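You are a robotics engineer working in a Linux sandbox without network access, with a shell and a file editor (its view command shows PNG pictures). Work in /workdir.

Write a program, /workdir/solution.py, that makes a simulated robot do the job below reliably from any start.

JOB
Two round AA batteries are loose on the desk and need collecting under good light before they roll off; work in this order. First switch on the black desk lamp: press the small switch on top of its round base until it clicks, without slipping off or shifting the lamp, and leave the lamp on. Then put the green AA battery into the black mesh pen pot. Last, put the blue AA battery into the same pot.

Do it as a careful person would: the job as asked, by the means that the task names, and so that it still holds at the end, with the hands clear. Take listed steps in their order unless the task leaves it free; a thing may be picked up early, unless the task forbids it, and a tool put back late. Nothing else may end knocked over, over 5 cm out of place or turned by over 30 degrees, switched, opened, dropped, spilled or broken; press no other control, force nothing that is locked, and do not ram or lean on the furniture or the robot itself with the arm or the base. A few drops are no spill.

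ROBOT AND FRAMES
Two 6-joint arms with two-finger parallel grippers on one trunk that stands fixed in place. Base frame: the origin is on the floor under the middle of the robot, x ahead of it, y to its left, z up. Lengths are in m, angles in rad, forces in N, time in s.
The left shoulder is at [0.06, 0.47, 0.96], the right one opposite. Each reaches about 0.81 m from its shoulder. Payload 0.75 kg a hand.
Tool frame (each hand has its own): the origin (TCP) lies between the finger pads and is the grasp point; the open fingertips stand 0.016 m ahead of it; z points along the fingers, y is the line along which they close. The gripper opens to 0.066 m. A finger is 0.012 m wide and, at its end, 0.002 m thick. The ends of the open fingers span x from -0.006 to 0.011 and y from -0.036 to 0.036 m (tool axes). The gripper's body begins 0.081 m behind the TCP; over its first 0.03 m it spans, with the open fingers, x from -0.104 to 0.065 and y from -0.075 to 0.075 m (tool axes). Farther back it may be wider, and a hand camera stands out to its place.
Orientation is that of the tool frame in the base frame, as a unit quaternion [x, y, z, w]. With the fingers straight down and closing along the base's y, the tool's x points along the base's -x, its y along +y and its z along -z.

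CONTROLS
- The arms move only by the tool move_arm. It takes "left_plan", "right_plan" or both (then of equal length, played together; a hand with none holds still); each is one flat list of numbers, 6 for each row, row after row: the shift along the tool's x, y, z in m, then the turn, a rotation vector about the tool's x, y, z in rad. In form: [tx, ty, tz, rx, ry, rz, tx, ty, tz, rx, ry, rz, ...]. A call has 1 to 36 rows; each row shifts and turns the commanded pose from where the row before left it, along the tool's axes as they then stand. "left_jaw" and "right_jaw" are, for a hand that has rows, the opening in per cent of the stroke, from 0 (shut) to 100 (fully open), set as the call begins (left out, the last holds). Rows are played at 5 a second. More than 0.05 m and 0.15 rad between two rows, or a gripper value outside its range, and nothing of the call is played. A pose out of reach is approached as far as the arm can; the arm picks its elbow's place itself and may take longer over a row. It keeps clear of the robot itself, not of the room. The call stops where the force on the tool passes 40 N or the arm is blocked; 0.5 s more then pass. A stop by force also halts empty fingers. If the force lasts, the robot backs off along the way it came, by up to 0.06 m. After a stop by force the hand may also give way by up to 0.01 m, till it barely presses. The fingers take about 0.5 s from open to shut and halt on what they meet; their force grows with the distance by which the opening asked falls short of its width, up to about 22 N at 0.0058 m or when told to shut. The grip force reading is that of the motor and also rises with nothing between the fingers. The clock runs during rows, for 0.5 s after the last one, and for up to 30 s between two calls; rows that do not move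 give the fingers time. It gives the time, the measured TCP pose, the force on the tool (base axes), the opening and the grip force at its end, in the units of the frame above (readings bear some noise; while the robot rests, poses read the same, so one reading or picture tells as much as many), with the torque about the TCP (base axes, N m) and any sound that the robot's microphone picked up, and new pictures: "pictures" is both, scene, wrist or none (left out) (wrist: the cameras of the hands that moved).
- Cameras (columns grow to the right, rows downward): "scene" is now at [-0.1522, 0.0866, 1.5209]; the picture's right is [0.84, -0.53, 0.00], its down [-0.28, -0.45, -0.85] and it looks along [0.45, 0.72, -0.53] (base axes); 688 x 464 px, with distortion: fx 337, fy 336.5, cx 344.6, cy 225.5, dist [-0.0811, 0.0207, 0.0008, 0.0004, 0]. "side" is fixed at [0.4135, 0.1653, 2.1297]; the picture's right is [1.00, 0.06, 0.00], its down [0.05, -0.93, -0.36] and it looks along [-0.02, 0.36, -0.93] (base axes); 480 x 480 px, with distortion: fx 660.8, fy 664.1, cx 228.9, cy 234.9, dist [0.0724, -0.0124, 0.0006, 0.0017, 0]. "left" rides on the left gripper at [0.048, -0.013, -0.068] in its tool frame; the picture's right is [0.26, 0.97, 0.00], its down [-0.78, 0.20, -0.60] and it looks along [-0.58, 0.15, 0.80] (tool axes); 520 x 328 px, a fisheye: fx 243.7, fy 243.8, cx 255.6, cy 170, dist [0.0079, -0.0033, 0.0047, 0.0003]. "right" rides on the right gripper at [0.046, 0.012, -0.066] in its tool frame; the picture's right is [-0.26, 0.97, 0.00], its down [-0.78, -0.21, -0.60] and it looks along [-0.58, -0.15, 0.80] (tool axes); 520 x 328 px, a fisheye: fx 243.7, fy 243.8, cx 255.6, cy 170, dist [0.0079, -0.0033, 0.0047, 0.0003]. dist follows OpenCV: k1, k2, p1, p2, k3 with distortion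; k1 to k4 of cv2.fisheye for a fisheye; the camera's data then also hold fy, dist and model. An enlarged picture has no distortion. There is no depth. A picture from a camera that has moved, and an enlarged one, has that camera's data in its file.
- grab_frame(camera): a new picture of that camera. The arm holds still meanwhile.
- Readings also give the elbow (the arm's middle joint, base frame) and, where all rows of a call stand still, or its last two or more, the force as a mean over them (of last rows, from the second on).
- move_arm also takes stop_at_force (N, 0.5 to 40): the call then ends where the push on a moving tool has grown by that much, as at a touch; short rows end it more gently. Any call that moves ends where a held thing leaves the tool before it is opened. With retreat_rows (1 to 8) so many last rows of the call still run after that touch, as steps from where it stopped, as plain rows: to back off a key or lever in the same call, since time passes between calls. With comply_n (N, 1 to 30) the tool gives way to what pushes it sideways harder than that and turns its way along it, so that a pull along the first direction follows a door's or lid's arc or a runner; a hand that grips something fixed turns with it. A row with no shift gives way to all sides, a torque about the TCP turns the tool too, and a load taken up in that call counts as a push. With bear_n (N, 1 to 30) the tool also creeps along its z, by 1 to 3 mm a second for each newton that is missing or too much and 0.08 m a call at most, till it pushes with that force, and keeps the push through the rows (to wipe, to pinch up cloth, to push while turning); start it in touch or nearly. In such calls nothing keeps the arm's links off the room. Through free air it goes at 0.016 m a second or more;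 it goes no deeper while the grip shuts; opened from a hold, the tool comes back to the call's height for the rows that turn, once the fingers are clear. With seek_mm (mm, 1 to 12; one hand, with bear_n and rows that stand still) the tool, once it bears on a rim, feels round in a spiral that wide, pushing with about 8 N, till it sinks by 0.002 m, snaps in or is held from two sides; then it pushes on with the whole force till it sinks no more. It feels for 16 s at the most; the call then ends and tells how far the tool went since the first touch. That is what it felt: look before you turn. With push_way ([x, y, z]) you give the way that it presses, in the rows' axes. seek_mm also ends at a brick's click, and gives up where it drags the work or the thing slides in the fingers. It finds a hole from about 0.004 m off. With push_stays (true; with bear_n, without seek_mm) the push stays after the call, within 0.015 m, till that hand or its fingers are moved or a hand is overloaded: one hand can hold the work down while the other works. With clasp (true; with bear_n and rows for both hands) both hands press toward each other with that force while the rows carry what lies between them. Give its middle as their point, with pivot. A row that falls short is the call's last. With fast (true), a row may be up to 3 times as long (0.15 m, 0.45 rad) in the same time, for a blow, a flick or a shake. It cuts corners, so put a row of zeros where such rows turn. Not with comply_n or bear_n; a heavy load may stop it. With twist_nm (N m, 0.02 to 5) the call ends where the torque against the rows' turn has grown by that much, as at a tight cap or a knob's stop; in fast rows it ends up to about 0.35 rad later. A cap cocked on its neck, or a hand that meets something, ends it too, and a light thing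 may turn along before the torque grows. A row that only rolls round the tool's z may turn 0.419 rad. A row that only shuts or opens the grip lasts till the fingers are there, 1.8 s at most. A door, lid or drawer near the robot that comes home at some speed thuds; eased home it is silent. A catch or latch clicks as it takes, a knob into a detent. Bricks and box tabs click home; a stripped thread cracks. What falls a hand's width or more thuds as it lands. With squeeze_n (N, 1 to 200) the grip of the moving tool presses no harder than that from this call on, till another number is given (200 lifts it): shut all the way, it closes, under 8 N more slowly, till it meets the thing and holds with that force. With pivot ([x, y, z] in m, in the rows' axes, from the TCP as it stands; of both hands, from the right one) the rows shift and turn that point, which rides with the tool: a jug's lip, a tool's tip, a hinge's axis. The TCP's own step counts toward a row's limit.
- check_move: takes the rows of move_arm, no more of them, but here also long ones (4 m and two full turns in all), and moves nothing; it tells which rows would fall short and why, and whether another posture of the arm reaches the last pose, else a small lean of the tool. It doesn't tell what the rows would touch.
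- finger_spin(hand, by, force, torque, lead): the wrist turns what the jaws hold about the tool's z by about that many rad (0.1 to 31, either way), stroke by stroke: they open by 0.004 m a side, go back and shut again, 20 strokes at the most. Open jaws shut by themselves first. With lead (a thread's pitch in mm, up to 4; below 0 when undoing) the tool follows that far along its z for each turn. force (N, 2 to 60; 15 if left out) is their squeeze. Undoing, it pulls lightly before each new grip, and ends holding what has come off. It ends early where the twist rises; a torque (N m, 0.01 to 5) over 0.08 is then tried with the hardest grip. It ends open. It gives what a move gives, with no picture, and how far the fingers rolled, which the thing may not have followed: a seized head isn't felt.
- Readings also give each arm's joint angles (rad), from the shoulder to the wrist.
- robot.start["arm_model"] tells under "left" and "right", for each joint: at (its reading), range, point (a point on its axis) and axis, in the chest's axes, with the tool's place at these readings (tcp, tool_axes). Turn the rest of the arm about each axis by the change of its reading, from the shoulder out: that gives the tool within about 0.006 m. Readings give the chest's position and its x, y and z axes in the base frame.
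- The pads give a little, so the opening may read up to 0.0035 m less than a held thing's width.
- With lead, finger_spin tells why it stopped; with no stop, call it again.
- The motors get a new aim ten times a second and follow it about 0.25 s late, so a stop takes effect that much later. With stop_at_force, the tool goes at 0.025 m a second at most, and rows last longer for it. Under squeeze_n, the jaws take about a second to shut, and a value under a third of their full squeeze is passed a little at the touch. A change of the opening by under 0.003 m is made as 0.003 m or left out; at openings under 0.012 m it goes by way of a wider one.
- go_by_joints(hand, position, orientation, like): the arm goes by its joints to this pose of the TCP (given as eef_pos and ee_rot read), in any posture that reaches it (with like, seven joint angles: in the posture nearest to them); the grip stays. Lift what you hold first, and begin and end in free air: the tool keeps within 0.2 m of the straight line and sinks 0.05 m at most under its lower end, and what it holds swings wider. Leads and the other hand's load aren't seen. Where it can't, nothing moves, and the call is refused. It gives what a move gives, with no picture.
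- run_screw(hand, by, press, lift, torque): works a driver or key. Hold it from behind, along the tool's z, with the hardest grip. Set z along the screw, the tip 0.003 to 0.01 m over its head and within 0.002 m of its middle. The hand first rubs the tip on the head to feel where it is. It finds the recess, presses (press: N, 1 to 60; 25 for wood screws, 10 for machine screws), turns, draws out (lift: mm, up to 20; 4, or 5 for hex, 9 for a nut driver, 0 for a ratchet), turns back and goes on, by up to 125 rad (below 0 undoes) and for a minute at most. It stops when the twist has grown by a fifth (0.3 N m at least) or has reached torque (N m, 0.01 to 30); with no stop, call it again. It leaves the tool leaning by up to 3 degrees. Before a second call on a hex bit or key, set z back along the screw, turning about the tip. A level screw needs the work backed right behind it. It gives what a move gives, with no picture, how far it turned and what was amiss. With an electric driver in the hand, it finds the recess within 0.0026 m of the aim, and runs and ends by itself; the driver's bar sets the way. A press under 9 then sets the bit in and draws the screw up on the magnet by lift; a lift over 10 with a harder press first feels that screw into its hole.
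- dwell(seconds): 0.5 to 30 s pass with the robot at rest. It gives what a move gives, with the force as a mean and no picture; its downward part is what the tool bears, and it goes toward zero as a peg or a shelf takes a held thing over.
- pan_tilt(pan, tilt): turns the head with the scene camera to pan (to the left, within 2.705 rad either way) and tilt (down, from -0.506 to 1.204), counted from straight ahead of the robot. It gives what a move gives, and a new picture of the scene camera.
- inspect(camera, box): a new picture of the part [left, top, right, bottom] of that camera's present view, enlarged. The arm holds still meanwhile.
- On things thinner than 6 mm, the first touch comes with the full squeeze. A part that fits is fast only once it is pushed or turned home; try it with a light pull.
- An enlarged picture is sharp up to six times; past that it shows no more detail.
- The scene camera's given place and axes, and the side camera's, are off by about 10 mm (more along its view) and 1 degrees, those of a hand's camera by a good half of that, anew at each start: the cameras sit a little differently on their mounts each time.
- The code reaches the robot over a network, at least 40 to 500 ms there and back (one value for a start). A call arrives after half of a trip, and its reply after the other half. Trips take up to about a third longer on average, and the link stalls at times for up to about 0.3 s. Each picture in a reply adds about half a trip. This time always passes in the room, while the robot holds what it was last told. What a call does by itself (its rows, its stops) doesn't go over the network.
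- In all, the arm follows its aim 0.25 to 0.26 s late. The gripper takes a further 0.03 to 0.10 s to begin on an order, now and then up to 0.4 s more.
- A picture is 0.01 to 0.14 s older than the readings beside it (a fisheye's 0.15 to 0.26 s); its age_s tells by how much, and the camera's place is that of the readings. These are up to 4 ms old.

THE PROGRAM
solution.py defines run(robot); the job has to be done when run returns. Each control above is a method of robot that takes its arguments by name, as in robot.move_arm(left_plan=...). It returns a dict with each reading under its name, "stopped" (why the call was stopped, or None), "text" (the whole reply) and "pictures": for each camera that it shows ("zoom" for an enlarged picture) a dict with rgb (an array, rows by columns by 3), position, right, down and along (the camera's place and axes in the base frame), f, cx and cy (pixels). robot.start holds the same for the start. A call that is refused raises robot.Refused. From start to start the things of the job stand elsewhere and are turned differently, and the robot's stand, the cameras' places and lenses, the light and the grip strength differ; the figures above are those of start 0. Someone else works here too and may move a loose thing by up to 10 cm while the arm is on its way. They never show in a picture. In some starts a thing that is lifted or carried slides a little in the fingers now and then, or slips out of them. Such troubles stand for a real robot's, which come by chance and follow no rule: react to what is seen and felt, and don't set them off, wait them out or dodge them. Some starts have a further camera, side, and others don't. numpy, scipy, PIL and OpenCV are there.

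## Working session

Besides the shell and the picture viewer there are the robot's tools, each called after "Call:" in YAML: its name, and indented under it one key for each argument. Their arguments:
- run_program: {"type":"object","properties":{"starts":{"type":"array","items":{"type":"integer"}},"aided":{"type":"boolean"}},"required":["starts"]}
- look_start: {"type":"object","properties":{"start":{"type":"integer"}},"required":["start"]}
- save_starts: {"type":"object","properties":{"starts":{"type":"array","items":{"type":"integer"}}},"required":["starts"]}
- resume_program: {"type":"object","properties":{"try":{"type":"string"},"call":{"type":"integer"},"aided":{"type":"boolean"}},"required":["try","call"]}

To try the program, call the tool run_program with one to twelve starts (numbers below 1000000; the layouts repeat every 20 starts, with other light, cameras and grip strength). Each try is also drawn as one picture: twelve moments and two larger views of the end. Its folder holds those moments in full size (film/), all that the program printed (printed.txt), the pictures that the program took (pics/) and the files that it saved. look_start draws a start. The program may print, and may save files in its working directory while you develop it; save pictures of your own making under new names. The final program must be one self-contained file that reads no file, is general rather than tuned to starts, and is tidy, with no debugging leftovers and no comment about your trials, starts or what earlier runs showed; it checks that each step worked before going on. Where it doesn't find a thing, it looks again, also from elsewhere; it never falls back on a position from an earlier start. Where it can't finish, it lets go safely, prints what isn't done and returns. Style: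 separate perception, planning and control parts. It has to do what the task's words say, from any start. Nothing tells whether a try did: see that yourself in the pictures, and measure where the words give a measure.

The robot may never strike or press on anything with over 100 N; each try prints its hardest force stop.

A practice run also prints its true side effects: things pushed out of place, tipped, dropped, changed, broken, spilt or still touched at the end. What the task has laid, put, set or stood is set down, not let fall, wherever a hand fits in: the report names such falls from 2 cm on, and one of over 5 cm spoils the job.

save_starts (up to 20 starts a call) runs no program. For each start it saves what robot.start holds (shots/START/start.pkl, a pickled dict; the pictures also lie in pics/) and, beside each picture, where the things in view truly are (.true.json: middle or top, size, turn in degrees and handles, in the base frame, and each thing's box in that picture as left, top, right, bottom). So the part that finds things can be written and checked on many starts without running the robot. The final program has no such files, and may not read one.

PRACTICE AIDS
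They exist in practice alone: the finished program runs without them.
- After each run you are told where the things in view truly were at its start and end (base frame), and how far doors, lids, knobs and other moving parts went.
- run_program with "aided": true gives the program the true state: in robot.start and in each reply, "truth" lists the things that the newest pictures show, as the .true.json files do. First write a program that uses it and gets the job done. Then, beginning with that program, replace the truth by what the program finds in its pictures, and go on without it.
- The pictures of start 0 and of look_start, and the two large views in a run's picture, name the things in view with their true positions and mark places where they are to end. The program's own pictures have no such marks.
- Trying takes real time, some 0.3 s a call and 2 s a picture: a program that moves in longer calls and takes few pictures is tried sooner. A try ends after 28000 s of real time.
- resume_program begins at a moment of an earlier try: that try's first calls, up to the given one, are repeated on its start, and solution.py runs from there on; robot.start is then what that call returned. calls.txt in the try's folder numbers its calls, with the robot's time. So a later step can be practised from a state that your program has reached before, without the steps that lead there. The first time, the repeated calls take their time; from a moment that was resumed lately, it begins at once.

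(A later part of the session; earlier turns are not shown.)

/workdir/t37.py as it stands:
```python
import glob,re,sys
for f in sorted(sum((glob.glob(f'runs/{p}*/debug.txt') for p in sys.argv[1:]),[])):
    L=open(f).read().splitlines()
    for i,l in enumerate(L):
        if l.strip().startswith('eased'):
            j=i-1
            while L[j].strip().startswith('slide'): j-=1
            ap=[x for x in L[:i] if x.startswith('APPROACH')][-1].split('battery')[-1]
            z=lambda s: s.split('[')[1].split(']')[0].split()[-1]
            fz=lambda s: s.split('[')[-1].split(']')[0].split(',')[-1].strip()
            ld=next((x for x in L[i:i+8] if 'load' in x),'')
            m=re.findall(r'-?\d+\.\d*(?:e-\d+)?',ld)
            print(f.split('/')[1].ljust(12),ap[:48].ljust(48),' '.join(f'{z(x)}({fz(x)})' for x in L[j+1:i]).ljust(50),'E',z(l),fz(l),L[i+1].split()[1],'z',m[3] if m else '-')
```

```bash
cd /workdir && cat src/30_plan.py
```

```text
# ------------------------------------------------------------------ planning

UPPER_ARM, ELBOW_OFFSET, FOREARM, HAND_LENGTH = 0.30585, 0.196, 0.3, 0.1997
TOOL_ON_WRIST = np.array([[0.0, 0, 1], [0, 1, 0], [-1, 0, 0]])
JOINT_LOW = np.array([-2.9, -1.7, 0.78, -2.85, 0.24, -2.9])
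JOINT_HIGH = np.array([2.9, 1.19, 2.8, 2.85, 2.1, 2.9])
JOINT_STIFFNESS = np.array([150.0, 265, 227, 20, 37, 10])
FOLDED = np.array([0.0, -0.65, 1.5, 0.0, 1.95, 0.0])
POINTING_DOWN = np.diag([-1.0, 1, -1])

# The gripper's body and its cameras as balls (x, y, z, radius) in the tool frame.
HAND_BALLS = np.array(
    [[x, y, -0.094, 0.021] for x in (-0.012, 0.012) for y in (-0.058, -0.03, 0, 0.03, 0.058)]
    + [[0.054, y, -0.078, 0.019] for y in (-0.013, 0.013)]
    + [[-0.088, 0, -0.118, 0.034], [-0.05, 0, -0.125, 0.03]]
    + [[0, 0, z, 0.036] for z in (-0.125, -0.15, -0.175, -0.2)])
SHOULDER_RADIUS = 0.08
FOREARM_RADII = np.array([0.05, 0.045, 0.036, 0.028, 0.028, 0.028, 0.03, 0.032, 0.034, 0.034])


def arm_frames(shoulder, joints):
    """Elbow, wrist, TCP and tool axes for joint angles (..., 6)."""
    waist, lift, bend, roll, pitch, twist = np.moveaxis(joints, -1, 0)
    upper = about(2, waist) @ about(1, lift + ELBOW_OFFSET)
    fore = about(2, waist) @ about(1, lift + bend - np.pi / 2)
    elbow = shoulder + UPPER_ARM * upper[..., 2]
    wrist = elbow + FOREARM * fore[..., 0]
    axes = fore @ about(0, roll) @ about(1, pitch) @ about(0, twist) @ TOOL_ON_WRIST
    return elbow, wrist, wrist + HAND_LENGTH * axes[..., 2], axes


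def joints_for(shoulder, tcp, axes):
    """Joint angles for tool poses. The elbow stays up and the wrist bent to one side."""
    wrist = tcp - HAND_LENGTH * axes[..., 2] - shoulder
    span = np.linalg.norm(wrist, axis=-1)
    rise = np.arcsin(wrist[..., 2] / span)
    upper, fore = (np.arccos(np.clip((a * a + span * span - b * b) / (2 * a * span), -1, 1))
                   for a, b in ((UPPER_ARM, FOREARM), (FOREARM, UPPER_ARM)))
    waist, lift, slope = bearing(wrist), np.pi / 2 - rise - upper - ELBOW_OFFSET, fore - rise
    m = np.swapaxes(about(2, waist) @ about(1, slope), -1, -2) @ axes @ TOOL_ON_WRIST.T
    return np.stack([waist, lift, slope - lift + np.pi / 2, np.arctan2(m[..., 1, 0], -m[..., 2, 0]),
                     np.arccos(np.clip(m[..., 0, 0], -1, 1)), np.arctan2(m[..., 0, 1], m[..., 0, 2])], -1)


def joint_room(joints):
    """How far the joints are from their limits; a straight wrist counts as one."""
    return np.minimum(joints - JOINT_LOW, JOINT_HIGH - joints).min(-1)


def point_slopes(shoulder, joints, point):
    """How a point of the tool moves with each joint: an array (6, 3)."""
    _, _, tcp, axes = arm_frames(shoulder, joints + 1e-5 * np.vstack([np.zeros(6), np.eye(6)]))
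    places = tcp + axes @ point
    return (places[1:] - places[0]) / 1e-5


def tool_axes(azimuth, pitch, sideways=0.0):
    """Fingers down, with the hand camera looking toward azimuth; pitch leans them that way."""
    return about(2, azimuth) @ about(1, -pitch) @ about(0, sideways) @ POINTING_DOWN


def finger_balls(opening):
    """Points along the fingers' edges and balls within them."""
    depth = np.arange(0, 0.073, 0.008)
    z, thickness = TIP_Z - depth, TIP_THICKNESS + OUTER_SLOPE[1] * depth
    xs = TIP_X[0] + INNER_SLOPE[0] * depth, TIP_X[1] + OUTER_SLOPE[0] * depth
    half = [np.column_stack([x, opening / 2 + thickness, z, 0 * z]) for x in xs]
    half.append(np.column_stack([np.mean(xs, 0), opening / 2 + thickness / 2, z, thickness / 2]))
    half = np.concatenate(half)
    return np.concatenate([half, half * [1, -1, 1, 1]])


def rod_gap(points, start, end, radius):
    span = end - start
    share = np.clip((points - start) @ span / (span @ span), 0, 1)
    return np.linalg.norm(points - start - share[..., None] * span, axis=-1) - radius


def box_gap(*beyond):
    """Distance to a solid, from how far the points lie beyond it in each direction."""
    beyond = np.array(beyond)
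    return np.linalg.norm(np.maximum(beyond, 0), axis=0) + np.minimum(beyond.max(0), 0)


def shade_gap(points, mouth, top):
    height = (points - mouth) @ unit(top - mouth)
    radius = np.linalg.norm(np.cross(points - mouth, unit(top - mouth)), axis=-1)
    return box_gap(0.85 * (radius - np.interp(height, *SHADE_PROFILE)), -height, height - SHADE_PROFILE[0][-1])


def gaps(scene, points):
    """Distances from points to each known obstacle, by name."""
    z = points[..., 2]
    found = {"desk": z - DESK_Z,
             "deck": box_gap(*np.moveaxis(np.abs(points - DECK_MIDDLE) - DECK_HALF, -1, 0))}
    if scene.lamp is not None:
        foot = scene.lamp.foot
        found["foot"] = box_gap(level_distance(points, foot) - BASE_RADIUS, z - foot[2] - BUTTON[2])
        found["stem"] = np.min([rod_gap(points, *scene.lamp.place([a, b]), r) for a, b, r in LAMP_RODS], 0)
        found["shade"] = shade_gap(points, *scene.lamp.place([SHADE_MOUTH, SHADE_TOP]))
    if scene.pot is not None:
        wall = np.abs(level_distance(points, scene.pot) - POT_RADIUS + POT_RIM / 2) - POT_RIM / 2
        found["pot"] = box_gap(wall, z - scene.pot[2] - POT_HEIGHT)
    for colour, cell in scene.cells.items():
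        found[colour] = rod_gap(points, *cell.points(2), CELL_RADIUS)
    return found


def clearances(scene, shoulder, joints, opening, held=None):
    """For each obstacle: the least gap of the fingers (with their load) and of the rest of the arm."""
    elbow, wrist, tcp, axes = arm_frames(shoulder, joints)
    front = finger_balls(opening)
    if held is not None:
        front = np.concatenate([front, np.insert(held.points(), 3, CELL_RADIUS, axis=1)])
    balls = np.concatenate([front, HAND_BALLS])
    share = np.linspace(0, 1, len(FOREARM_RADII))[:, None]
    points = np.concatenate([tcp[..., None, :] + balls[:, :3] @ np.swapaxes(axes, -1, -2),
                             elbow[..., None, :] + share * (wrist - elbow)[..., None, :]], -2)
    radii = np.concatenate([balls[:, 3], FOREARM_RADII])
    found = {name: gap - radii for name, gap in gaps(scene, points).items()}
    found["shoulder"] = rod_gap(points[..., :len(balls), :], shoulder - 0.13 * UP, shoulder, SHOULDER_RADIUS) - balls[:, 3]
    return {name: (gap[..., :len(front)].min(-1), gap[..., len(front):].min(-1)) for name, gap in found.items()}


def clearance(scene, shoulder, joints, opening, held=None, touch=()):
    """The least gap of all; the fingers may touch the obstacles named in touch."""
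    return np.min([body if name in touch else np.minimum(fingers, body) for name, (fingers, body)
                   in clearances(scene, shoulder, joints, opening, held).items()], 0)


@dataclass
class Approach:
    """A working pose of one arm. The hand comes by way of standoff and hover, both steps from that pose."""
    side: str
    tcp: np.ndarray
    axes: np.ndarray
    hover: np.ndarray
    standoff: np.ndarray
    opening: float
    merit: float


def best_approach(scene, side, shoulder, tcp, axes, hover, standoff, opening, liking, enough, **contact):
    """Of many poses, the one with the best sum of liking and clearance (counted up to enough)."""
    way = tcp[:, None] + np.stack([0 * hover, hover / 2, hover, (hover + standoff) / 2, standoff], 1)
    joints = joints_for(shoulder, way, axes[:, None])
    room = joint_room(joints).min(1)
    usable = np.flatnonzero((room > 0) & (np.ptp(joints, axis=1).max(1) < 0.9))
    if not len(usable):
        return None
    liking = liking - 0.012 * sum(np.einsum("nij,ij->n", axes, tried) > 2.8 for tried in scene.tried)
    gap = clearance(scene, shoulder, joints[usable], opening, **contact)
    merit = (np.minimum(gap.min(1), enough) + 0.3 * np.minimum(gap[:, -1], 0.06)
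             + 0.05 * np.minimum(room[usable], 0.2) + liking[usable] - (gap.min(1) < 0.002))
    best = usable[merit.argmax()]
    if gap[merit.argmax()].min() < 0.002:
        return None
    return Approach(side, tcp[best], axes[best], hover[best], standoff[best], opening, merit.max())


def best_of(approaches):
    return max(filter(None, approaches), key=lambda approach: approach.merit, default=None)


def retreat_places(shoulder, tcp):
    """A way from above the desk back over the robot's own deck: up a little, then inward."""
    lifted = tcp + 0.03 * UP
    aside = tcp[1] - shoulder[1]
    ahead = max(0.16, np.sqrt(max(0.21 ** 2 - aside ** 2, 0)))
    return [lifted, np.array([min(tcp[0], shoulder[0] + ahead), tcp[1], max(lifted[2], 1.12)])]


def leading_point(axes):
    """Where the shut fingertips meet the button, in the tool frame: toward their lowest corner."""
    return [0.003, 0, TIP_Z] + np.clip(-axes[..., 2, :] / 0.3, -1, 1) * [0.005, TIP_THICKNESS, 0]


def plan_press(scene, shoulders):
    """Shut fingers on the button, the hand leaning so that the arm passes between stem and shade."""
    azimuth, lean, roll = map(np.radians, grid(np.arange(0, 360, 2.5), np.arange(35, 51, 2.5),
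                                               [-100, -85, -70, 70, 85, 100]))
    axes = tool_axes(azimuth, lean) @ about(2, roll)
    tcp = scene.lamp.button - np.einsum("nij,nj->ni", axes, leading_point(axes))
    hover, standoff = 0.027 * UP - 0.008 * axes[..., 0], 0.06 * UP - 0.075 * heading(azimuth)
    liking = -0.01 * (lean + np.abs(roll))
    return best_of(best_approach(scene, side, shoulder, tcp, axes, hover, standoff, 0.0, liking, 0.035,
                                 touch=("desk", "foot")) for side, shoulder in shoulders.items())


def grasp_place(cell, axes, opening):
    """TCP for holding a cell off its middle, long end toward the camera, fingertips at the desk."""
    along = cell.axis * np.sign(axes[..., 0] @ cell.axis)[..., None]
    tcp = cell.middle - GRIP_OFFSET * along - axes @ [np.mean(TIP_X), 0, TIP_Z]
    lowest = tcp[..., 2] + (axes[..., 2, :] @ finger_balls(opening)[:, :3].T).min(-1)
    desk = cell.middle[2] - CELL_RADIUS
    return tcp + axes[..., 2] * ((desk + TIP_GAP - lowest) / axes[..., 2, 2])[..., None]


def plan_grasp(scene, side, shoulder, cell):
    """A grip across the cell; leaning toward its long end makes that end hang low in the pot."""
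    end, pitch, sideways = grid([0, np.pi], np.radians(np.arange(-24, 43, 6)), np.radians(np.arange(-20, 21, 5)))
    axes = tool_axes(bearing(cell.axis) + end, pitch, sideways)
    standoff = 0.125 * axes[..., 2] / axes[:, 2:, 2] + 0.02 * axes[..., 0]
    liking = -0.006 * np.abs(pitch + np.radians(18)) - 0.025 * np.abs(sideways)
    return best_of(best_approach(scene, side, shoulder, grasp_place(cell, axes, opening), axes,
                                 0.4 * standoff * UP, standoff, opening, liking + 0.45 * opening, 0.025, touch=("desk",))
                   for opening in (0.042, 0.033, 0.026))


def plan_release(scene, side, shoulder, held, keep_axes=None):
    """The cell as deep in the pot as the fingers fit, the hand's camera looking steeply into it."""
    aside, lean, flip = grid(np.radians(np.arange(-45, 46, 15)), np.radians(np.arange(10, 56, 7.5)), [0, np.pi])
    choices = tool_axes(bearing(scene.pot - shoulder) + aside, lean) @ about(2, flip)
    choices = choices if keep_axes is None else keep_axes[None]
    choice, ahead, depth = grid(np.arange(len(choices)), np.arange(-0.016, 0.025, 0.004), np.arange(-0.016, 0.041, 0.008))
    axes = choices[choice]
    tips = scene.mouth - depth[:, None] * UP - ahead[:, None] * unit(axes[..., 0] * [1, 1, 0])
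    tcp = tips - axes @ [np.mean(TIP_X), 0, TIP_Z]
    load = tcp[:, None] + held.points() @ np.swapaxes(axes, -1, -2)
    lowest = load[..., 2].min(1) - scene.mouth[2]
    inside = level_distance(load, scene.pot).max(1) < POT_RADIUS - POT_RIM - CELL_RADIUS - 0.004
    hover = (0.015 - np.minimum(lowest, -depth))[:, None] * UP
    sight = axes @ [-0.045, 0, 0.17]
    standoff = scene.mouth - sight - axes @ HAND_CAMERA - tcp
    standoff[:, 2] = np.maximum(standoff[:, 2], hover[:, 2] + 0.025)
    liking = -0.18 * lowest + 0.06 * np.minimum(-unit(sight)[:, 2], 0.68)
    return best_approach(scene, side, shoulder, tcp[inside], axes[inside], hover[inside], standoff[inside],
                         RELEASE_OPENING, liking[inside], 0.009, held=held)


def plan_pick(scene, shoulders, colour):
    """The best grasp, if possible by an arm that can also get the cell into the pot."""
    cell, others = scene.cells[colour], scene.without(colour)
    grasps = list(filter(None, (plan_grasp(others, side, shoulder, cell) for side, shoulder in shoulders.items())))
    for grasp in grasps:
        release = plan_release(others, grasp.side, shoulders[grasp.side], cell.in_tool(grasp.tcp, grasp.axes))
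        grasp.merit += -1 if release is None else release.merit
    return best_of(grasps)


def plan_set_down(scene, side, shoulder, held):
    """The cell lying level on the free desk between the pot and the robot."""
    distance, aside, azimuth = grid([0.12, 0.15, 0.18], np.linspace(-0.6, 0.6, 7), np.radians(np.arange(0, 360, 20)))
    places = scene.pot + distance[:, None] * heading(bearing(-scene.pot) + aside)
    axes = tool_axes(azimuth, -np.arctan(held.axis[2] / held.axis[0]))
    tcp = places + CELL_RADIUS * UP - axes @ held.middle
    tcp[:, 2] = np.maximum(tcp[:, 2], DESK_Z - (axes[:, 2] @ finger_balls(RELEASE_OPENING)[:, :3].T).min(1))
    liking = np.minimum(gaps(scene, places)["deck"], 0.12) - 0.1 * distance
    up = np.broadcast_to(UP, tcp.shape)
    return best_approach(scene, side, shoulder, tcp, axes, 0.05 * up, 0.125 * up, RELEASE_OPENING, liking, 0.04,
                         held=held, touch=("desk",))


def plan_lookout(scene, side, shoulder, place):
    """The hand's camera looking down on a place from well above."""
    axes = tool_axes(*map(np.radians, grid(range(0, 360, 20), range(-20, 31, 10))))
    tcp = place - axes @ (HAND_CAMERA + [-0.1, 0, 0.32])
    return best_approach(scene, side, shoulder, tcp, axes, 0 * tcp, 0 * tcp, FULL_OPENING, 0.3 * tcp[:, 2], 0.08)


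def subdivide(shoulder, start, end, shift, angle):
    """Joint angles from start (left out) to end, the tool moving by at most shift and angle between them."""
    _, _, tcp, axes = arm_frames(shoulder, np.linspace(start, end, 9))
    turns = Rotation.from_matrix(np.swapaxes(axes[:-1], 1, 2) @ axes[1:]).magnitude()
    count = max(8 * np.linalg.norm(np.diff(tcp, axis=0), axis=1).max() / shift, 8 * turns.max() / angle,
                np.abs(end - start).max() / (1.5 * angle))
    return np.linspace(start, end, int(count) + 2)[1:]


def path_cost(scene, shoulder, start, end, opening, held):
    """Cost and least gap of straight moves in joint space; nearness to things costs much."""
    start, end = np.broadcast_arrays(start, end)
    joints = start[:, None] + np.linspace(0, 1, 17)[1:-1, None] * (end - start)[:, None]
    each = clearances(scene, shoulder, joints, opening, held)
    gap = np.min(list(each.values()), (0, 1))
    low = np.maximum(POT_HEIGHT + 0.02 - each["desk"][0], 0)
    length = np.linalg.norm((end - start) * [0.5, 0.4, 0.3, 0.1, 0.15, 0.06], axis=-1)
    worry = (np.maximum(0.07 - gap, 0) / 0.01) ** 2 + 2 * (low / 0.02) ** 2
    return length * (1 + worry.mean(1)), gap.min(1)


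def plan_path(scene, shoulder, start, goal, opening, held=None):
    """Corners of a path in joint space that stays clear of everything known."""
    needed = min(0.025, 0.7 * clearance(scene, shoulder, np.array([start, goal]), opening, held).min())
    random = np.random.default_rng(0)

    def cost(a, b):
        value, gap = path_cost(scene, shoulder, a, b, opening, held)
        return value + 1e3 * (gap < needed)

    corners, total = [start, (2 * start + goal) / 3, (start + 2 * goal) / 3, goal], np.inf
    for spread in (1.0, 1.0, 0.6, 0.6, 0.3, 0.3, 0.15, 0.15):
        for i in (1, 2):
            tries = corners[i] + spread * random.normal(size=(40, 6)) * [0.35, 0.4, 0.4, 0.15, 0.3, 0.3]
            tries = np.vstack([corners[i], np.clip(tries, JOINT_LOW, JOINT_HIGH)])
            corners[i] = tries[(cost(corners[i - 1], tries) + cost(tries, corners[i + 1])).argmin()]
        before, total = total, cost(np.array(corners[:-1]), np.array(corners[1:])).sum()
        if total < 1e3 and spread < 0.5 and total > 0.97 * before:
            break
    if total >= 1e3:
        raise Trouble("there is no clear way for the arm")
    return corners[1:]
```

```bash
cd /workdir && cat src/40_control.py
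```

```text
# ------------------------------------------------------------------ control

# Friction and weight leave each joint this far behind its aim, moving forward and
# backward; at the shoulder that grows with each metre that the wrist is out.
LAGS = np.array([[0.002, 0.008, 0.006, 0.003, 0.004, 0.003], [-0.002, -0.009, -0.009, -0.003, -0.004, -0.003]])
LAGS_PER_REACH = np.array([[0, -0.036, 0, 0, 0, 0], [0, -0.082, 0, 0, 0, 0]])
OFFSET_DOUBT = np.diag(np.radians([1, 1, 1, 3, 3, 3]) ** 2)
BRISK, GENTLE, CREEP = 0.025, 0.010, 0.003  # m a row


class Head:
    """The head with the scene camera."""

    def __init__(self, robot):
        self.robot, self.mount, self.calibrated = robot, (np.zeros(3), np.eye(3)), False
        self.place = np.array(robot.start["pictures"]["scene"]["position"])

    def look(self, point, aside=0.0, tilt=0.78):
        pan = float(np.clip(bearing(point - self.place) + aside, -2.7, 2.7))
        picture = self.robot.pan_tilt(pan=pan, tilt=tilt)["pictures"]["scene"]
        given = View(picture)
        return View(picture, given.origin + given.axes @ self.mount[0], given.axes @ self.mount[1])

    def zoom(self, view, point, radius):
        """An enlarged part of the present view: what lies within radius of a point."""
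        half = np.clip(radius * view.pixels_per_m(point), 36, 150) * view.size / view.size[1]
        middle = np.clip(view.project(point), half, view.size - half)
        box = [int(value) for value in (*(middle - half), *(middle + half))]
        return View(self.robot.inspect(camera="scene", box=box)["pictures"]["zoom"], view.origin, view.axes)

    def calibrate(self, foot):
        """Find out from the lamp's foot, seen in each corner of the picture, how the camera sits."""
        views, feet = [], []
        for aside, tilt in ((-0.7, 0.6), (-0.8, 1.1), (0.8, 1.1), (0.7, 0.6), (0.0, 0.78)):
            view = self.look(foot, aside, tilt)
            rough, _ = fix_place(view, foot_outline, foot, 0.08, 0.005)
            place, score = fix_place(view, foot_outline, rough, 0.003, 0.005, 0.02)
            if score > 0.45:
                views.append(view)
                feet.append(place)
        if len(views) < 3:
            raise Trouble("the head does not see the lamp from enough directions")
        self.mount, self.calibrated = fit_head_mount(views, feet), True
        if DEBUG: print('head', len(views), self.mount[0], np.degrees(Rotation.from_matrix(self.mount[1]).as_rotvec()))


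class JointOffsets:
    """How far an arm's true joint angles are from its readings, as a Kalman filter."""

    def __init__(self):
        self.mean, self.doubt = np.zeros(6), OFFSET_DOUBT

    def loosen(self, share):
        self.doubt = (1 - share) * self.doubt + share * OFFSET_DOUBT

    def learn(self, slopes, sight, miss):
        """Take in that a point seen along sight lies off by miss; returns the change of the offsets."""
        noise = 0.003 ** 2 * (sight @ sight) * np.eye(3) + 0.025 ** 2 * np.outer(sight, sight)
        gain = self.doubt @ slopes @ np.linalg.inv(slopes.T @ self.doubt @ slopes + noise)
        self.mean, self.doubt = self.mean + gain @ miss, self.doubt - gain @ slopes.T @ self.doubt
        self.loosen(0.03)
        return gain @ miss


class Arm:
    """One arm with its gripper and its hand camera."""

    def __init__(self, robot, side):
        self.robot, self.side = robot, side
        self.shoulder = np.add(robot.start["chest position"], robot.start["arm_model"][side]["point"][1])
        self.offsets = JointOffsets()
        self.read(robot.start)
        self.aim, self.bias = self.joints + self.lags(self.joints).mean(0), np.zeros(6)
        camera = View(robot.start["pictures"][side])
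        self.mount = (camera.origin - self.tcp) @ self.axes, self.axes.T @ camera.axes
        self.calibrated, self.held, self.approach = False, None, None

    def read(self, reply):
        axes = Rotation.from_quat(reply[f"{self.side}_ee_rot"]).as_matrix()
        self.stand_at(joints_for(self.shoulder, np.array(reply[f"{self.side}_eef_pos"]), axes) + self.offsets.mean)
        self.opening = reply[f"{self.side}_grip_width"]
        self.force = reply[f"{self.side}_force"]
        self.heard = str(reply.get("heard", ""))

    def stand_at(self, joints):
        self.joints = joints
        _, _, self.tcp, self.axes = arm_frames(self.shoulder, joints)

    def correct(self, view, seen, known):
        """Correct the arm's idea of its own pose by a point that its camera has seen off its known place."""
        slopes = point_slopes(self.shoulder, self.joints, (seen - self.tcp) @ self.axes)
        change = self.offsets.learn(slopes, seen - view.origin, known - seen)
        self.aim = self.aim + change
        if DEBUG: before = self.tcp
        self.stand_at(self.joints + change)
        if DEBUG: print('      offsets', np.degrees(self.offsets.mean).round(1), 'tcp moved', ((self.tcp - before) * 1000).round(1))

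    def play(self, aims, rest=0, **options):
        """Move the joints' aims through the given values, a row for each where that is allowed."""
        steps = [self.aim]
        for aim in aims:
            steps.extend(subdivide(self.shoulder, steps[-1], aim, 0.045, 0.14))
        _, _, tcp, axes = arm_frames(self.shoulder, np.array(steps + [steps[-1]] * rest) - self.offsets.mean)
        rows = np.hstack([np.einsum("nij,ni->nj", axes[:-1], np.diff(tcp, axis=0)),
                          Rotation.from_matrix(np.swapaxes(axes[:-1], 1, 2) @ axes[1:]).as_rotvec()])
        self.aim = steps[-1]
        for first in range(0, len(rows), 36):
            reply = self.robot.move_arm(**{f"{self.side}_plan": rows[first:first + 36].ravel().tolist()}, **options)
            self.read(reply)
            if reply["stopped"] or "out of reach" in reply["text"]:
                self.aim = self.joints
                raise Trouble(f"the {self.side} arm was stopped: {reply['stopped'] or 'out of reach'}")

    def lags(self, joints):
        return LAGS + LAGS_PER_REACH * level_distance(arm_frames(self.shoulder, joints)[1], self.shoulder)

    def lead(self, path, lag):
        """Aims for going along a path of joint angles, each joint led by its friction."""
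        aims = []
        for before, after in zip(path, path[1:]):
            wanted = self.bias + np.where(after > before, *self.lags(after))
            lag = lag + (wanted - lag) * np.minimum(np.abs(after - before) / 0.004, 1)
            aims += [after + lag] if aims else [before + lag, after + lag]
        return aims

    def follow(self, corners, pace, rest=0, free=True):
        """Go through joint angles; moves in free air refine the joints' lead."""
        path = [self.joints]
        for corner in corners:
            path.extend(subdivide(self.shoulder, path[-1], corner, pace, 0.11))
        self.play(self.lead(path, self.aim - self.joints), rest)
        if free:
            moved = np.abs(path[-1] - path[-5:][0]) > 0.005
            self.bias = np.clip(self.bias + 0.6 * moved * (path[-1] - self.joints),
                                *(self.aim - self.joints - self.lags(self.joints)))

    def line_to(self, tcp, axes, pace):
        """Joint angles along the straight line from here to a pose."""
        shares = np.linspace(0, 1, int(np.linalg.norm(tcp - self.tcp) / pace) + 2)[:, None]
        rotvec = Rotation.from_matrix(self.axes.T @ axes).as_rotvec()
        path = joints_for(self.shoulder, self.tcp + shares * (tcp - self.tcp), self.axes @ turn(shares * rotvec))
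        if np.abs(np.diff(path, axis=0)).max() > 2:
            raise Trouble(f"the {self.side} wrist cannot turn that far")
        return path

    def slide(self, tcp, axes, pace=GENTLE, rest=2, free=True):
        self.follow(self.line_to(tcp, axes, pace)[1:], 1.5 * pace, rest, free)
        if DEBUG: print('      slide', self.robot.count, ((self.tcp - tcp) * 1000).round(1), 'bias', (self.bias * 1000).round(), self.force, self.heard)

    def settle(self, tcp, axes, within=0.002):
        """Go to a place over the work; its height matters less than its place on the level."""
        for _ in range(3):
            self.slide(tcp, axes)
            if np.linalg.norm((tcp - self.tcp) * [1, 1, 0.4]) < within:
                break

    def travel(self, scene, goal):
        """Go to joint angles by a way that is clear of the things."""
        self.bias = np.zeros(6)
        self.offsets.loosen(0.3)
        self.follow(plan_path(scene, self.shoulder, self.joints, goal, self.opening, self.held), BRISK, rest=3)
        if DEBUG: print('      travel', self.robot.count, ((self.tcp - arm_frames(self.shoulder, goal)[2]) * 1000).round(1), 'bias', (self.bias * 1000).round())

    def go_to(self, scene, approach):
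        """Go to the place from which the hand first looks at its work."""
        self.withdraw()
        self.travel(scene, joints_for(self.shoulder, approach.tcp + approach.standoff, approach.axes))
        self.approach = approach

    def withdraw(self):
        """Come back from the work the way the hand went in."""
        if self.approach is not None:
            way, self.approach = self.approach, None
            rise = (way.tcp + way.hover - self.tcp)[2]
            if rise > 0:
                self.slide(self.tcp + rise * UP, self.axes, 0.6 * GENTLE)
            if (way.tcp + way.standoff - self.tcp)[2] > 0.02:
                self.slide(way.tcp + way.standoff, self.axes)

    def fold(self, scene):
        """Fold the arm out of the head's view; while the desk is unknown, straight up and back."""
        self.withdraw()
        if np.abs(self.joints - FOLDED).max() < 0.25:
            return
        if scene.lamp is not None:
            self.travel(scene, FOLDED)
            return
        for place in retreat_places(self.shoulder, self.tcp):
            self.slide(place, self.axes, BRISK, rest=0)
        self.follow([np.r_[self.joints[0], FOLDED[1:]], FOLDED], BRISK, rest=3)

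    def touch_down(self, tcp, axes, doubt):
        """Lower the tool to about tcp, until the desk holds it back, and take most of the push off again."""
        self.slide(tcp + doubt * UP, axes, 1.5 * CREEP, free=False)
        friction = self.force[2]
        for height in np.arange(doubt - 0.002, -doubt - 0.003, -0.002):
            self.slide(tcp + height * UP, axes, free=False)
            if self.tcp[2] > tcp[2] + height + 0.001 and self.force[2] > friction + 2:
                break
        lags = self.lags(self.joints)
        sinking = np.where(point_slopes(self.shoulder, self.joints, [0, 0, TIP_Z])[:, 2] < 0, *lags)
        self.play([self.joints + self.bias + (sinking + lags.mean(0)) / 2])
        if DEBUG: print('      eased', ((self.tcp - tcp) * 1000).round(1), self.force)

    def press(self, tcp, axes, point, force):
        """Lower the tool to tcp, press a point of it straight down and rise again; tells if that clicked."""
        path = self.line_to(tcp, axes, CREEP)
        down = self.lead(path, self.aim - self.joints)
        push = force * point_slopes(self.shoulder, path[-1], point) @ -UP / JOINT_STIFFNESS
        self.play(down + [down[-1] + share * push for share in (0.3, 0.6, 0.85, 1, 1, 0.3)]
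                  + self.lead(path[::-1], down[-1] - path[-1]))
        if DEBUG: print('      press', force, ((self.tcp - tcp) * 1000).round(1), self.force, self.heard)
        return "click" in self.heard

    def grip(self, opening, rest=4):
        self.play([], rest, **{f"{self.side}_jaw": 100 * opening / FULL_OPENING})
        if DEBUG: print('      grip', self.opening, self.force)

    def release(self):
        self.held = None
        self.grip(RELEASE_OPENING)
        self.withdraw()

    def holds_cell(self):
        return abs(self.opening - 2 * CELL_RADIUS) < 0.004

    def picture(self):
        return self.robot.grab_frame(camera=self.side)["pictures"][self.side]

    def look(self):
        return View(self.picture(), self.tcp + self.axes @ self.mount[0], self.axes @ self.mount[1])

    def calibrate(self):
        """Find out from the fingers' outlines how the camera sits on the hand."""
        if self.calibrated:
            return
        pictures = [(self.robot.start[f"{self.side}_grip_width"], self.robot.start["pictures"][self.side])]
        for opening in (FULL_OPENING, 0.0):
            self.grip(opening)
            pictures.append((opening, self.picture()))
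        origin, axes, share = fit_hand_mount(pictures, *self.mount)
        if DEBUG: print('    mount', origin, round(share, 2))
        if share > 0.3:
            self.mount, self.calibrated = (origin, axes), True
```

```bash
cd /workdir && cat src/50_job.py; cat build.py devlog.py exp5.py
```

```text
# ------------------------------------------------------------------ the job

LOOK_ROUND = ((0.0, 0.78), (0.7, 0.78), (-0.7, 0.78), (0.0, 1.1), (1.5, 0.78), (-1.5, 0.78))  # pan aside, tilt
MOVED = 0.012
ROUNDS = 14


class Lookout:
    """Finds the things with the head and keeps the scene up to date."""

    def __init__(self, robot, scene, shoulders):
        self.head, self.scene, self.shoulders = Head(robot), scene, shoulders
        self.middle = self.head.place + 0.6 * heading(robot.start["head pan, tilt"][0])

    def search(self, find):
        """What find first makes out as the head looks round, and the view that shows it."""
        for aside, tilt in LOOK_ROUND:
            view = self.head.look(self.middle, aside, tilt)
            found = find(view)
            if found is not None:
                break
        return found, view

    def find_foot(self, view):
        return find_foot(view, desk_places(view, self.shoulders))

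    def find_lamp(self, view):
        foot = self.find_foot(view)
        return None if foot is None else fit_lamp(view, self.head.zoom(view, foot + BASE_WALL * UP, 0.11), foot)

    def find_pot(self, view, radius=np.inf):
        places = desk_places(view, self.shoulders)
        if self.scene.pot is not None:
            places = places[level_distance(places, self.scene.pot) < radius]
        for guess, rough in peaks(places, place_scores(view, pot_outline, places, 1.0), 0.03, 3):
            if rough < 0.1:
                break
            close = self.head.zoom(view, guess + POT_HEIGHT / 2 * UP, 0.09)
            pot, score = fix_place(close, pot_outline, guess, 0.015, 0.003)
            if DEBUG: print('  pot', pot, round(rough, 2), round(score, 2))
            if score > 0.38:
                return pot
        return None

    def find_cell(self, view, colour, enlarge=True):
        spots = [points.mean(0) for _, points in colour_spots(view, colour, self.scene.pot + CELL_RADIUS * UP)]
        spots = [spot for spot in spots
                 if within_reach(spot, self.shoulders) and level_distance(spot, self.scene.pot) > POT_RADIUS]
        for spot in spots[:5]:
            cell = lying_cell(self.head.zoom(view, spot, 0.05) if enlarge else view, colour, spot, 0.03)
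            if cell is not None:
                return cell
        return None

    def locate_lamp(self):
        """Find the lamp and tell whether it is on."""
        if not self.head.calibrated:
            foot, _ = self.search(self.find_foot)
            if foot is None:
                raise Trouble("the lamp is nowhere to be seen")
            self.head.calibrate(foot)
            self.middle = foot
        lamp, view = self.search(self.find_lamp)
        if lamp is None:
            raise Trouble("the lamp is nowhere to be seen")
        self.scene.lamp = lamp
        return is_lit(view, lamp)

    def locate_pot(self):
        """Find the pot and tell the colours of the cells that show in it."""
        pot, view = self.search(self.find_pot)
        if pot is None:
            raise Trouble("the pen pot is nowhere to be seen")
        self.scene.pot = pot
        close = self.head.zoom(view, pot + 0.02 * UP, 0.06)
        return {colour for colour in COLOUR_CHANNELS if shows_in_pot(close, colour, pot, [0.012])}

    def locate_cells(self, colours):
        found = {colour: self.search(lambda view: self.find_cell(view, colour))[0] for colour in colours}
        self.scene.cells = {colour: cell for colour, cell in found.items() if cell is not None}

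    def notices_move(self):
        """Glance past the arm; take over the places of things that are seen to have been moved."""
        scene, view, noticed = self.scene, self.head.look(self.middle), False
        if DEBUG: print('  GLANCE', self.head.robot.count)
        pot = self.find_pot(view, 0.15)
        if pot is not None and level_distance(pot, scene.pot) > MOVED:
            scene.pot, noticed = pot, True
        for colour, known in scene.cells.items():
            cell = self.find_cell(view, colour)
            if cell is not None and MOVED < level_distance(cell.sleeve, known.sleeve) < 0.15:
                scene.cells[colour], noticed = cell, True
        if DEBUG: print('Trouble: noticed a move', scene.pot, scene.cells) if noticed else None
        return noticed


class Job:
    def __init__(self, robot):
        self.robot, self.scene = robot, Scene()
        self.arms = {side: Arm(robot, side) for side in ("left", "right")}
        self.shoulders = {side: arm.shoulder for side, arm in self.arms.items()}
        self.lookout = Lookout(robot, self.scene, self.shoulders)
        self.lit, self.potted = False, set()

    def loose(self):
        return [colour for colour in COLOUR_CHANNELS if colour not in self.potted]

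    def undone(self):
        return (["switch on the desk lamp"] * (not self.lit)
                + [f"put the {colour} battery into the pen pot" for colour in self.loose()])

    def carrier(self):
        """The arm that has a cell between its fingers, if any."""
        for arm in self.arms.values():
            if not arm.holds_cell():
                arm.held = None
        return next((arm for arm in self.arms.values() if arm.held is not None), None)

    def fold_arms(self, but=None):
        for arm in self.arms.values():
            if arm is not but:
                arm.fold(self.scene)

    def take_stock(self):
        """With the arms out of the way, see where things are and what has been achieved."""
        carrying = self.carrier() is not None
        self.fold_arms()
        self.lit = self.lookout.locate_lamp()
        self.potted |= self.lookout.locate_pot()
        self.lookout.locate_cells(self.loose()[carrying:])
        if DEBUG: print('SURVEY', self.robot.count, self.scene.lamp, self.scene.pot, self.scene.cells, self.lit, self.potted)

    def approach(self, what, make_plan):
        """Bring a hand to its work, and plan anew if something has been moved meanwhile."""
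        for _ in range(4):
            plan = make_plan()
            if plan is None:
                raise Trouble(f"no hand can get at {what}")
            arm = self.arms[plan.side]
            if DEBUG: print('APPROACH', what, plan.side, joints_for(arm.shoulder, plan.tcp, plan.axes).round(2), plan.opening, round(plan.merit, 3))
            self.fold_arms(but=arm)
            arm.go_to(self.scene, plan)
            if arm.held is None:
                arm.calibrate()
                arm.grip(plan.opening)
            if not self.lookout.notices_move():
                return arm, plan
        raise Trouble("things keep moving")

    def press_switch(self):
        arm, plan = self.approach("the lamp's switch", lambda: plan_press(self.scene, self.shoulders))
        button = self.scene.lamp.button
        for doubt, step in ((0.04, plan.hover), (0.015, 0.013 * UP), (0.007, 0.011 * UP), (0.005, 0.010 * UP)):
            view, last_check = arm.look(), doubt < 0.01
            seen = find_button(view, button, doubt)
            if seen is not None:
                arm.correct(view, seen, button)
            elif not last_check:
                raise Trouble("the hand's camera does not find the lamp's switch")
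            if last_check and level_distance(arm.tcp, plan.tcp) < 0.002:
                break
            arm.settle(plan.tcp + step, plan.axes, within=0.004)
        force = min(6 + 2 * len(self.scene.tried), 14)
        if not arm.press(plan.tcp - 0.001 * UP, plan.axes, leading_point(plan.axes), force):
            raise Trouble("the lamp's switch did not click")

    def look_with_hands(self, colour):
        """Look from above where the head cannot see: into the pot and behind it, and behind the lamp."""
        for thing in (self.scene.pot, self.scene.lamp.foot):
            place = thing + 0.06 * heading(bearing(thing - self.lookout.head.place))
            plan = best_of(plan_lookout(self.scene, side, shoulder, place) for side, shoulder in self.shoulders.items())
            if plan is None:
                continue
            arm = self.arms[plan.side]
            self.fold_arms(but=arm)
            arm.go_to(self.scene, plan)
            arm.grip(FULL_OPENING)
            view = arm.look()
            cell = self.lookout.find_cell(view, colour, enlarge=False)
            if cell is not None:
                self.scene.cells[colour] = cell
                return
        raise Trouble(f"the {colour} battery is nowhere to be seen")

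    def pick_up(self, colour):
        if colour not in self.scene.cells:
            self.look_with_hands(colour)
        arm, plan = self.approach(f"the {colour} battery", lambda: plan_pick(self.scene, self.shoulders, colour))
        cell, first_doubt = self.scene.cells[colour], 0.035 + 0.01 * len(self.scene.tried)
        for doubt, step in ((first_doubt, plan.hover), (0.02, 0.024 * UP), (0.012, 0.014 * UP)):
            view = arm.look()
            seen = lying_cell(view, colour, cell.sleeve, doubt, doubt / 2)
            if seen is None or abs(seen.axis @ cell.axis) < 0.9:
                raise Trouble(f"the {colour} battery no longer lies as it did")
            axis = seen.axis @ arm.axes
            arm.correct(view, seen.sleeve, cell.sleeve)
            seen = Cell.with_sleeve(cell.sleeve, unit(arm.axes @ axis * [1, 1, 0]))
            if DEBUG: print('    turn', np.degrees(wrap(bearing(seen.axis) - bearing(cell.axis))).round())
            plan.axes = about(2, wrap(2 * (bearing(seen.axis) - bearing(cell.axis))) / 2) @ plan.axes
            plan.tcp, cell = grasp_place(seen, plan.axes, plan.opening), seen
            arm.settle(plan.tcp + step, plan.axes, within=0.003)
        arm.touch_down(plan.tcp, plan.axes, 0.003)
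        held = cell.in_tool(plan.tcp, plan.axes)
        arm.held = Cell(held.middle * [1, 0, 1], unit(held.axis * [1, 0, 1]))
        arm.grip(0.0)
        if not arm.holds_cell():
            arm.grip(plan.opening)
            raise Trouble(f"the fingers missed the {colour} battery")
        del self.scene.cells[colour]
        arm.withdraw()
        self.check_load(arm, arm.look(), colour)
        return arm

    def check_load(self, arm, view, colour):
        """Make sure that the cell is still there, and see how it sits in the fingers now."""
        if not arm.holds_cell():
            raise Trouble(f"the {colour} battery slipped out of the fingers")
        seen = held_cell(view, colour, arm.held.in_base(arm.tcp, arm.axes), arm.axes[:, 1])
        if seen is not None:
            arm.held = seen.in_tool(arm.tcp, arm.axes)
        if DEBUG: print('    load', arm.opening, arm.held)

    def check_mouth(self, view, doubt):
        seen = find_mouth(view, self.scene.mouth, doubt)
        if seen is None:
            raise Trouble("the pen pot no longer stands where it did")
        return seen

    def put_in_pot(self, arm, colour):
        def release_plan(keep_axes=None):
            return plan_release(self.scene, arm.side, arm.shoulder, arm.held, keep_axes)

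        if release_plan() is None:
            self.set_down(arm)
            raise Trouble(f"the {arm.side} hand cannot get into the pen pot and has laid the battery nearer")
        _, plan = self.approach("the pen pot", release_plan)
        first_doubt = 0.03 + 0.01 * len(self.scene.tried)
        for doubt, share in ((first_doubt, 1.0), (0.018, 0.45), (0.012, 0.0)):
            view = arm.look()
            seen = self.check_mouth(view, doubt)
            if share > 0:
                self.check_load(arm, view, colour)
                plan = release_plan(plan.axes)
                if plan is None:
                    raise Trouble(f"the {colour} battery has slid in the fingers")
                arm.approach = plan
            arm.correct(view, seen, self.scene.mouth)
            arm.settle(plan.tcp + share * plan.hover, plan.axes, within=0.004)
        self.check_mouth(arm.look(), 0.012)
        if DEBUG: print('    gap', {k: np.round(v, 3) for k, v in clearances(self.scene, arm.shoulder, arm.joints, RELEASE_OPENING, arm.held).items() if k == 'pot'}, 'lean', np.degrees(np.arccos(-arm.axes[2, 2])).round(), 'low', (arm.held.in_base(arm.tcp, arm.axes).points(2)[:, 2] - 0.770).round(3))
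        arm.release()
        if shows_in_pot(arm.look(), colour, self.scene.pot, [0.012, 0.03]):
            self.potted.add(colour)

    def set_down(self, arm):
        plan = plan_set_down(self.scene, arm.side, arm.shoulder, arm.held)
        if plan is None:
            raise Trouble("there is no free place for the battery")
        arm.go_to(self.scene, plan)
        arm.settle(plan.tcp + plan.hover, plan.axes, within=0.004)
        arm.touch_down(plan.tcp, plan.axes, 0.011)
        arm.release()

    def do_next_step(self):
        if not self.lit:
            self.press_switch()
        else:
            colour = self.loose()[0]
            self.put_in_pot(self.carrier() or self.pick_up(colour), colour)
        self.scene.tried.clear()

    def do(self):
        """Look, do the first step that is still open, and look again, until all is done."""
        for rounds_left in reversed(range(ROUNDS)):
            try:
                self.take_stock()
                if not self.undone() or not rounds_left:
                    return
                self.do_next_step()
            except (Trouble, self.robot.Refused) as trouble:
                print("Trouble:", trouble)
                self.scene.tried += [arm.approach.axes for arm in self.arms.values() if arm.approach is not None]

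    def finish(self):
        """Let go of anything still held, clear the hands and tell how the job stands."""
        try:
            if self.carrier() is not None:
                self.set_down(self.carrier())
            self.fold_arms()
        except (Trouble, self.robot.Refused) as trouble:
            print("Trouble:", trouble)
        print("Not done: " + "; ".join(self.undone()) if self.undone() else "Done.")


def run(robot):
    job = Job(robot)
    job.do()
    job.finish()
import sys,glob,re
args=sys.argv[1:]; dev='-d' in args; extra=[a for a in args if a.endswith('.py')]
s=''.join(open(f).read() for f in sorted(glob.glob('src/*.py'))+extra if 'debug' not in f).rstrip('\n')+'\n'
if dev:
    s=re.sub(r'(?m)^( *)if DEBUG: ',r'\1',s)
    s+=open('devlog.py').read()
else: s=re.sub(r'(?m)^ *if DEBUG: .*\n','',s)
open('solution.py','w').write(s); compile(s,'solution.py','exec'); print(len(s.splitlines()),'lines')


class Logged:
    def __init__(self, robot):
        import pickle
        self._robot, self._file, self._pickle = robot, open("log.pkl", "wb"), pickle
        self.start, self.Refused, self.truth, self.count = robot.start, robot.Refused, {}, 0
        self._note("start", {}, robot.start)

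    def _note(self, name, kwargs, reply):
        slim = dict(reply)
        slim["pictures"] = {c: {k: v for k, v in p.items() if k != "rgb"} for c, p in reply.get("pictures", {}).items()}
        if "truth" in slim:
            slim["truth"] = [t for t in slim["truth"] if not t["name"].endswith(" key")]
            self.last_truth = slim["truth"]
        self._pickle.dump((name, kwargs, slim), self._file)
        self._file.flush()

    def __getattr__(self, name):
        def call(**kwargs):
            reply = getattr(self._robot, name)(**kwargs)
            self.count += 1
            self.last = reply
            self._note(name, kwargs, reply)
            return reply
        return call


_run = run


def run(robot):
    np.set_printoptions(precision=4, suppress=True, linewidth=200)
    import contextlib, io
    with open("debug.txt", "w", buffering=1) as f, contextlib.redirect_stdout(f):
        _run(Logged(robot))
    print("".join(l for l in open("debug.txt") if l.startswith(("Not done", "Trouble", "Done"))), end="")


def _recorded(name):
    import pickle
    inner = globals()[name]

    def call(view, *args):
        result = inner(view, *args)
        state = {k: v for k, v in vars(view).items() if k not in ("rgb", "grey", "_smooth")}
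        state["png"] = cv2.imencode(".png", view.rgb.astype("u1"))[1]
        plain = lambda a: vars(a) if isinstance(a, Cell) else a
        with open("seen.pkl", "ab") as f:
            pickle.dump((name, state, [plain(a) for a in args], plain(result)), f)
        return result
    globals()[name] = call


for _name in ("find_mouth", "find_button", "held_cell"):
    _recorded(_name)


_put = Job.put_in_pot


def _fake(self, arm, colour):
    rng = np.random.default_rng(len(self.potted) + int(1000 * self.scene.pot[0]))
    real = self.scene.pot
    plan = plan_release(self.scene, arm.side, arm.shoulder, arm.held)
    arm.go_to(self.scene, plan)
    view = arm.look()
    arm.correct(view, self.check_mouth(view, 0.03), self.scene.mouth)
    for k in range(30):
        d = rng.uniform(0.03, 0.1) * heading(rng.uniform(0, 6.28))
        way = joints_for(arm.shoulder, plan.tcp + d + np.array([plan.standoff, plan.hover + 0.008 * UP]), plan.axes[None])
        if joint_room(way).min() < 0.05 or clearance(self.scene, arm.shoulder, way, 0.014, arm.held).min() < 0.01:
            continue
        for step, doubt in ((plan.standoff, 0.03), (plan.hover + 0.008 * UP, 0.018)):
            arm.slide(plan.tcp + d + step, plan.axes, BRISK)
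            print("FAKE", (d * 1000).round(), doubt, find_mouth(arm.look(), self.scene.mouth + d, doubt) is None)
        arm.slide(plan.tcp + d + plan.standoff, plan.axes, BRISK)
        self.fakes = getattr(self, "fakes", 0) + 1
        if self.fakes % 8 == 0:
            break
    arm.slide(plan.tcp + plan.standoff, plan.axes, BRISK)
    _put(self, arm, colour)


Job.put_in_pot = _fake
```

```bash
cd /workdir && python3 build.py -d && for r in runs/025*; do echo $r; grep -E "^  pot|button|^lamp|^head|warmth|mount" $r/debug.txt | awk '{printf "%s | ", $0} END {print ""}' | sed 's/  */ /g' | cut -c1-1500; done; python3 t37.py 025; cat t49.py seen.py
```

```text
1519 lines
runs/025_start12
head 5 [-0.0032 0.0048 -0.0162] [-1.0138 0.5858 0.4646] | lamp 0.94 0.88 1.64 0.73 | warmth -0.023 | pot [0.511 0.0353 0.76 ] 0.44 0.5 | mount [ 0.0489 0.0104 -0.0662] 0.79 | pot [0.5111 0.0353 0.76 ] 0.43 0.49 | button [ 14.1 -23.7 3.8] 0.91 | button [-1.7 -2.5 -0.3] 0.89 | button [ 0. -1.2 0.6] 0.81 | lamp 0.95 0.85 1.57 0.7 | warmth 0.222 | pot [0.5108 0.0358 0.76 ] 0.45 0.51 | mount [ 0.0502 -0.015 -0.0673] 0.85 | pot [0.5114 0.035 0.76 ] 0.45 0.49 | lamp 0.95 0.87 1.62 0.74 | warmth 0.222 | pot [0.5107 0.0357 0.76 ] 0.46 0.52 | pot [0.5108 0.0357 0.76 ] 0.4 0.45 | pot [0.5899 0.0418 0.76 ] 0.32 0.24 | pot [0.5107 0.0352 0.76 ] 0.3 0.33 | pot [0.5675 0.091 0.76 ] 0.27 0.22 | lamp 0.95 0.86 1.6 0.68 | warmth 0.22 | pot [0.513 0.0354 0.76 ] 0.44 0.51 | pot [0.5131 0.0354 0.76 ] 0.42 0.51 | pot [ 0.5499 -0.0179 0.76 ] 0.19 0.19 | pot [ 0.5032 -0.0158 0.76 ] 0.18 0.16 | pot [0.3909 0.0245 0.76 ] 0.18 0.12 | lamp 0.95 0.87 1.61 0.68 | warmth 0.221 | pot [0.5138 0.0358 0.76 ] 0.43 0.5 | 
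runs/025_start13
head 5 [0.0056 0.0102 0.0197] [ 1.4126 0.8579 -0.4466] | lamp 0.94 0.9 1.66 0.78 | warmth -0.024 | pot [0.5177 0.0055 0.76 ] 0.55 0.58 | mount [ 0.0455 0.0157 -0.0643] 0.8 | pot [0.5178 0.0054 0.76 ] 0.56 0.58 | button [-13.3 19.7 -1.3] 0.91 | button [-0. 4.8 -1.6] 0.94 | button [-0.1 0.6 0.4] 0.81 | lamp 0.96 0.88 1.65 0.76 | warmth 0.208 | pot [0.5192 0.005 0.7601] 0.57 0.54 | mount [ 0.0437 -0.0101 -0.0561] 0.84 | pot [0.5165 0.005 0.76 ] 0.43 0.39 | lamp 0.96 0.9 1.66 0.75 | warmth 0.208 | pot [0.5173 0.0057 0.76 ] 0.58 0.59 | pot [0.5165 0.0052 0.76 ] 0.45 0.49 | pot [0.519 0.0049 0.76 ] 0.69 0.61 | lamp 0.96 0.9 1.66 0.77 | warmth 0.207 | pot [0.5197 0.0036 0.7601] 0.6 0.56 | pot [ 0.4337 -0.0197 0.76 ] 0.25 0.2 | pot [ 0.4974 -0.0253 0.76 ] 0.24 0.2 | pot [ 0.461 -0.1164 0.76 ] 0.21 0.17 | pot [0.5198 0.0034 0.7601] 0.7 0.63 | lamp 0.96 0.89 1.66 0.8 | warmth 0.208 | pot [0.5197 0.0046 0.76 ] 0.63 0.51 | 
runs/025_start14
head 5 [0.0065 0.0029 0.0104] [-1.1387 0.4677 0.483 ] | lamp 0.93 0.89 1.54 0.64 | warmth -0.023 | pot [0.4642 0.0163 0.76 ] 0.59 0.63 | mount [ 0.0515 0.0128 -0.0728] 0.84 | pot [0.4643 0.0163 0.76 ] 0.61 0.63 | button [-8.2 23.2 3.4] 0.87 | button [5.4 1.5 0.5] 0.87 | button [ 0.9 0.5 -0.9] 0.81 | button [ 0.5 0.2 -0.3] 0.83 | lamp 0.95 0.89 1.56 0.68 | warmth 0.236 | pot [0.4643 0.0163 0.76 ] 0.6 0.63 | mount [ 0.0449 -0.0088 -0.0607] 0.88 | pot [0.3657 0.0078 0.76 ] 0.26 0.21 | pot [ 0.5165 -0.0164 0.76 ] 0.24 0.2 | pot [0.4086 0.0075 0.76 ] 0.21 0.19 | pot [0.4642 0.0163 0.76 ] 0.67 0.7 | lamp 0.95 0.89 1.56 0.7 | warmth 0.236 | pot [0.4643 0.0163 0.76 ] 0.6 0.63 | pot [0.4644 0.0154 0.76 ] 0.41 0.43 | lamp 0.95 0.89 1.56 0.65 | warmth 0.237 | pot [0.4644 0.0163 0.76 ] 0.58 0.63 | pot [0.4645 0.0163 0.76 ] 0.6 0.64 | pot [0.464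 0.0161 0.76 ] 0.51 0.65 | lamp 0.95 0.89 1.55 0.67 | warmth 0.237 | pot [0.465 0.016 0.76 ] 0.6 0.62 | 
025_start12   left [-0.47  0.87  1.19 -0.33  1.18 -1.17] 0.04 -1.2(3.0) 3.4(5.8) 4.7(7.5) 5.8(9.4)               E 4.6 2.4 0.0129 z 0.0156
025_start12   right [ 1.06  0.49  1.92 -0.33  0.77 -0.87] 0.0 -0.(5.4) -0.8(5.5) 0.2(5.0) 0.5(5.0) 1.7(9.4)      E -1.3 7.1 0.013 z 0.0134
025_start13   left [-0.92  0.7   1.53 -0.39  0.78 -1.84] 0.04 0.6(3.8) 0.4(6.3) 0.8(2.3) 1.3(7.1) 3.3(9.7)       E 0.4 6.6 0.013 z 0.0139
025_start13   left [-1.15  0.95  1.   -0.14  1.    0.21] 0.04 0.9(4.3) -3.(4.7) -1.(2.8) -0.2(4.9) 1.9(5.9) 3.7(10.2) E -1.3 2.6 0.013 z 0.0111
025_start14   left [-1.12  0.84  1.21  0.    1.09  2.07] 0.04 -1.2(3.5) -0.5(5.0) -0.4(7.4) 1.5(8.2)             E 0.5 3.2 0.013 z 0.0096
025_start14   left [-0.89  0.61  1.72 -0.43  0.83 -1.36] 0.04 1.4(5.2) -0.6(5.1) 0.1(5.0) -0.(7.6) 1.9(9.0)      E -1.1 3.1 0.013 z 0.013
import glob,sys
for f in sorted(glob.glob('runs/025*/debug.txt')):
    L=open(f).read().splitlines(); T=[]; F=[]
    for i,l in enumerate(L):
        if l.startswith('    rim'):
            s=l.split(']')[1].split()[0]; r=l.split()[-1]
            if L[i+1].startswith('FAKE'):
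                if L[i+1].endswith('False'): F.append(l[8:]+' '+L[i+1])
                else: F.append(None)
            else: T.append(s+'/'+r)
    print(f,len(F),'true',' '.join(T)); [print('  ',x) for x in F if x]
from t10 import *
def seen(pattern,kind):
    out=[]
    for f in sorted(glob.glob(f'/workdir/runs/{pattern}/seen.pkl')):
        h=open(f,'rb')
        while True:
            try: name,st,args,res=pickle.load(h)
            except EOFError: break
            if name!=kind: continue
            v=View.__new__(View); v.__dict__.update(st); v.rgb=cv2.imdecode(st['png'],1).astype('f4'); v.grey=v.rgb.mean(2); v._smooth={}
            c=lambda a: Cell(**a) if isinstance(a,dict) else a
            out.append((f.split('/')[-2],v,[c(a) for a in args],c(res)))
    return out
```

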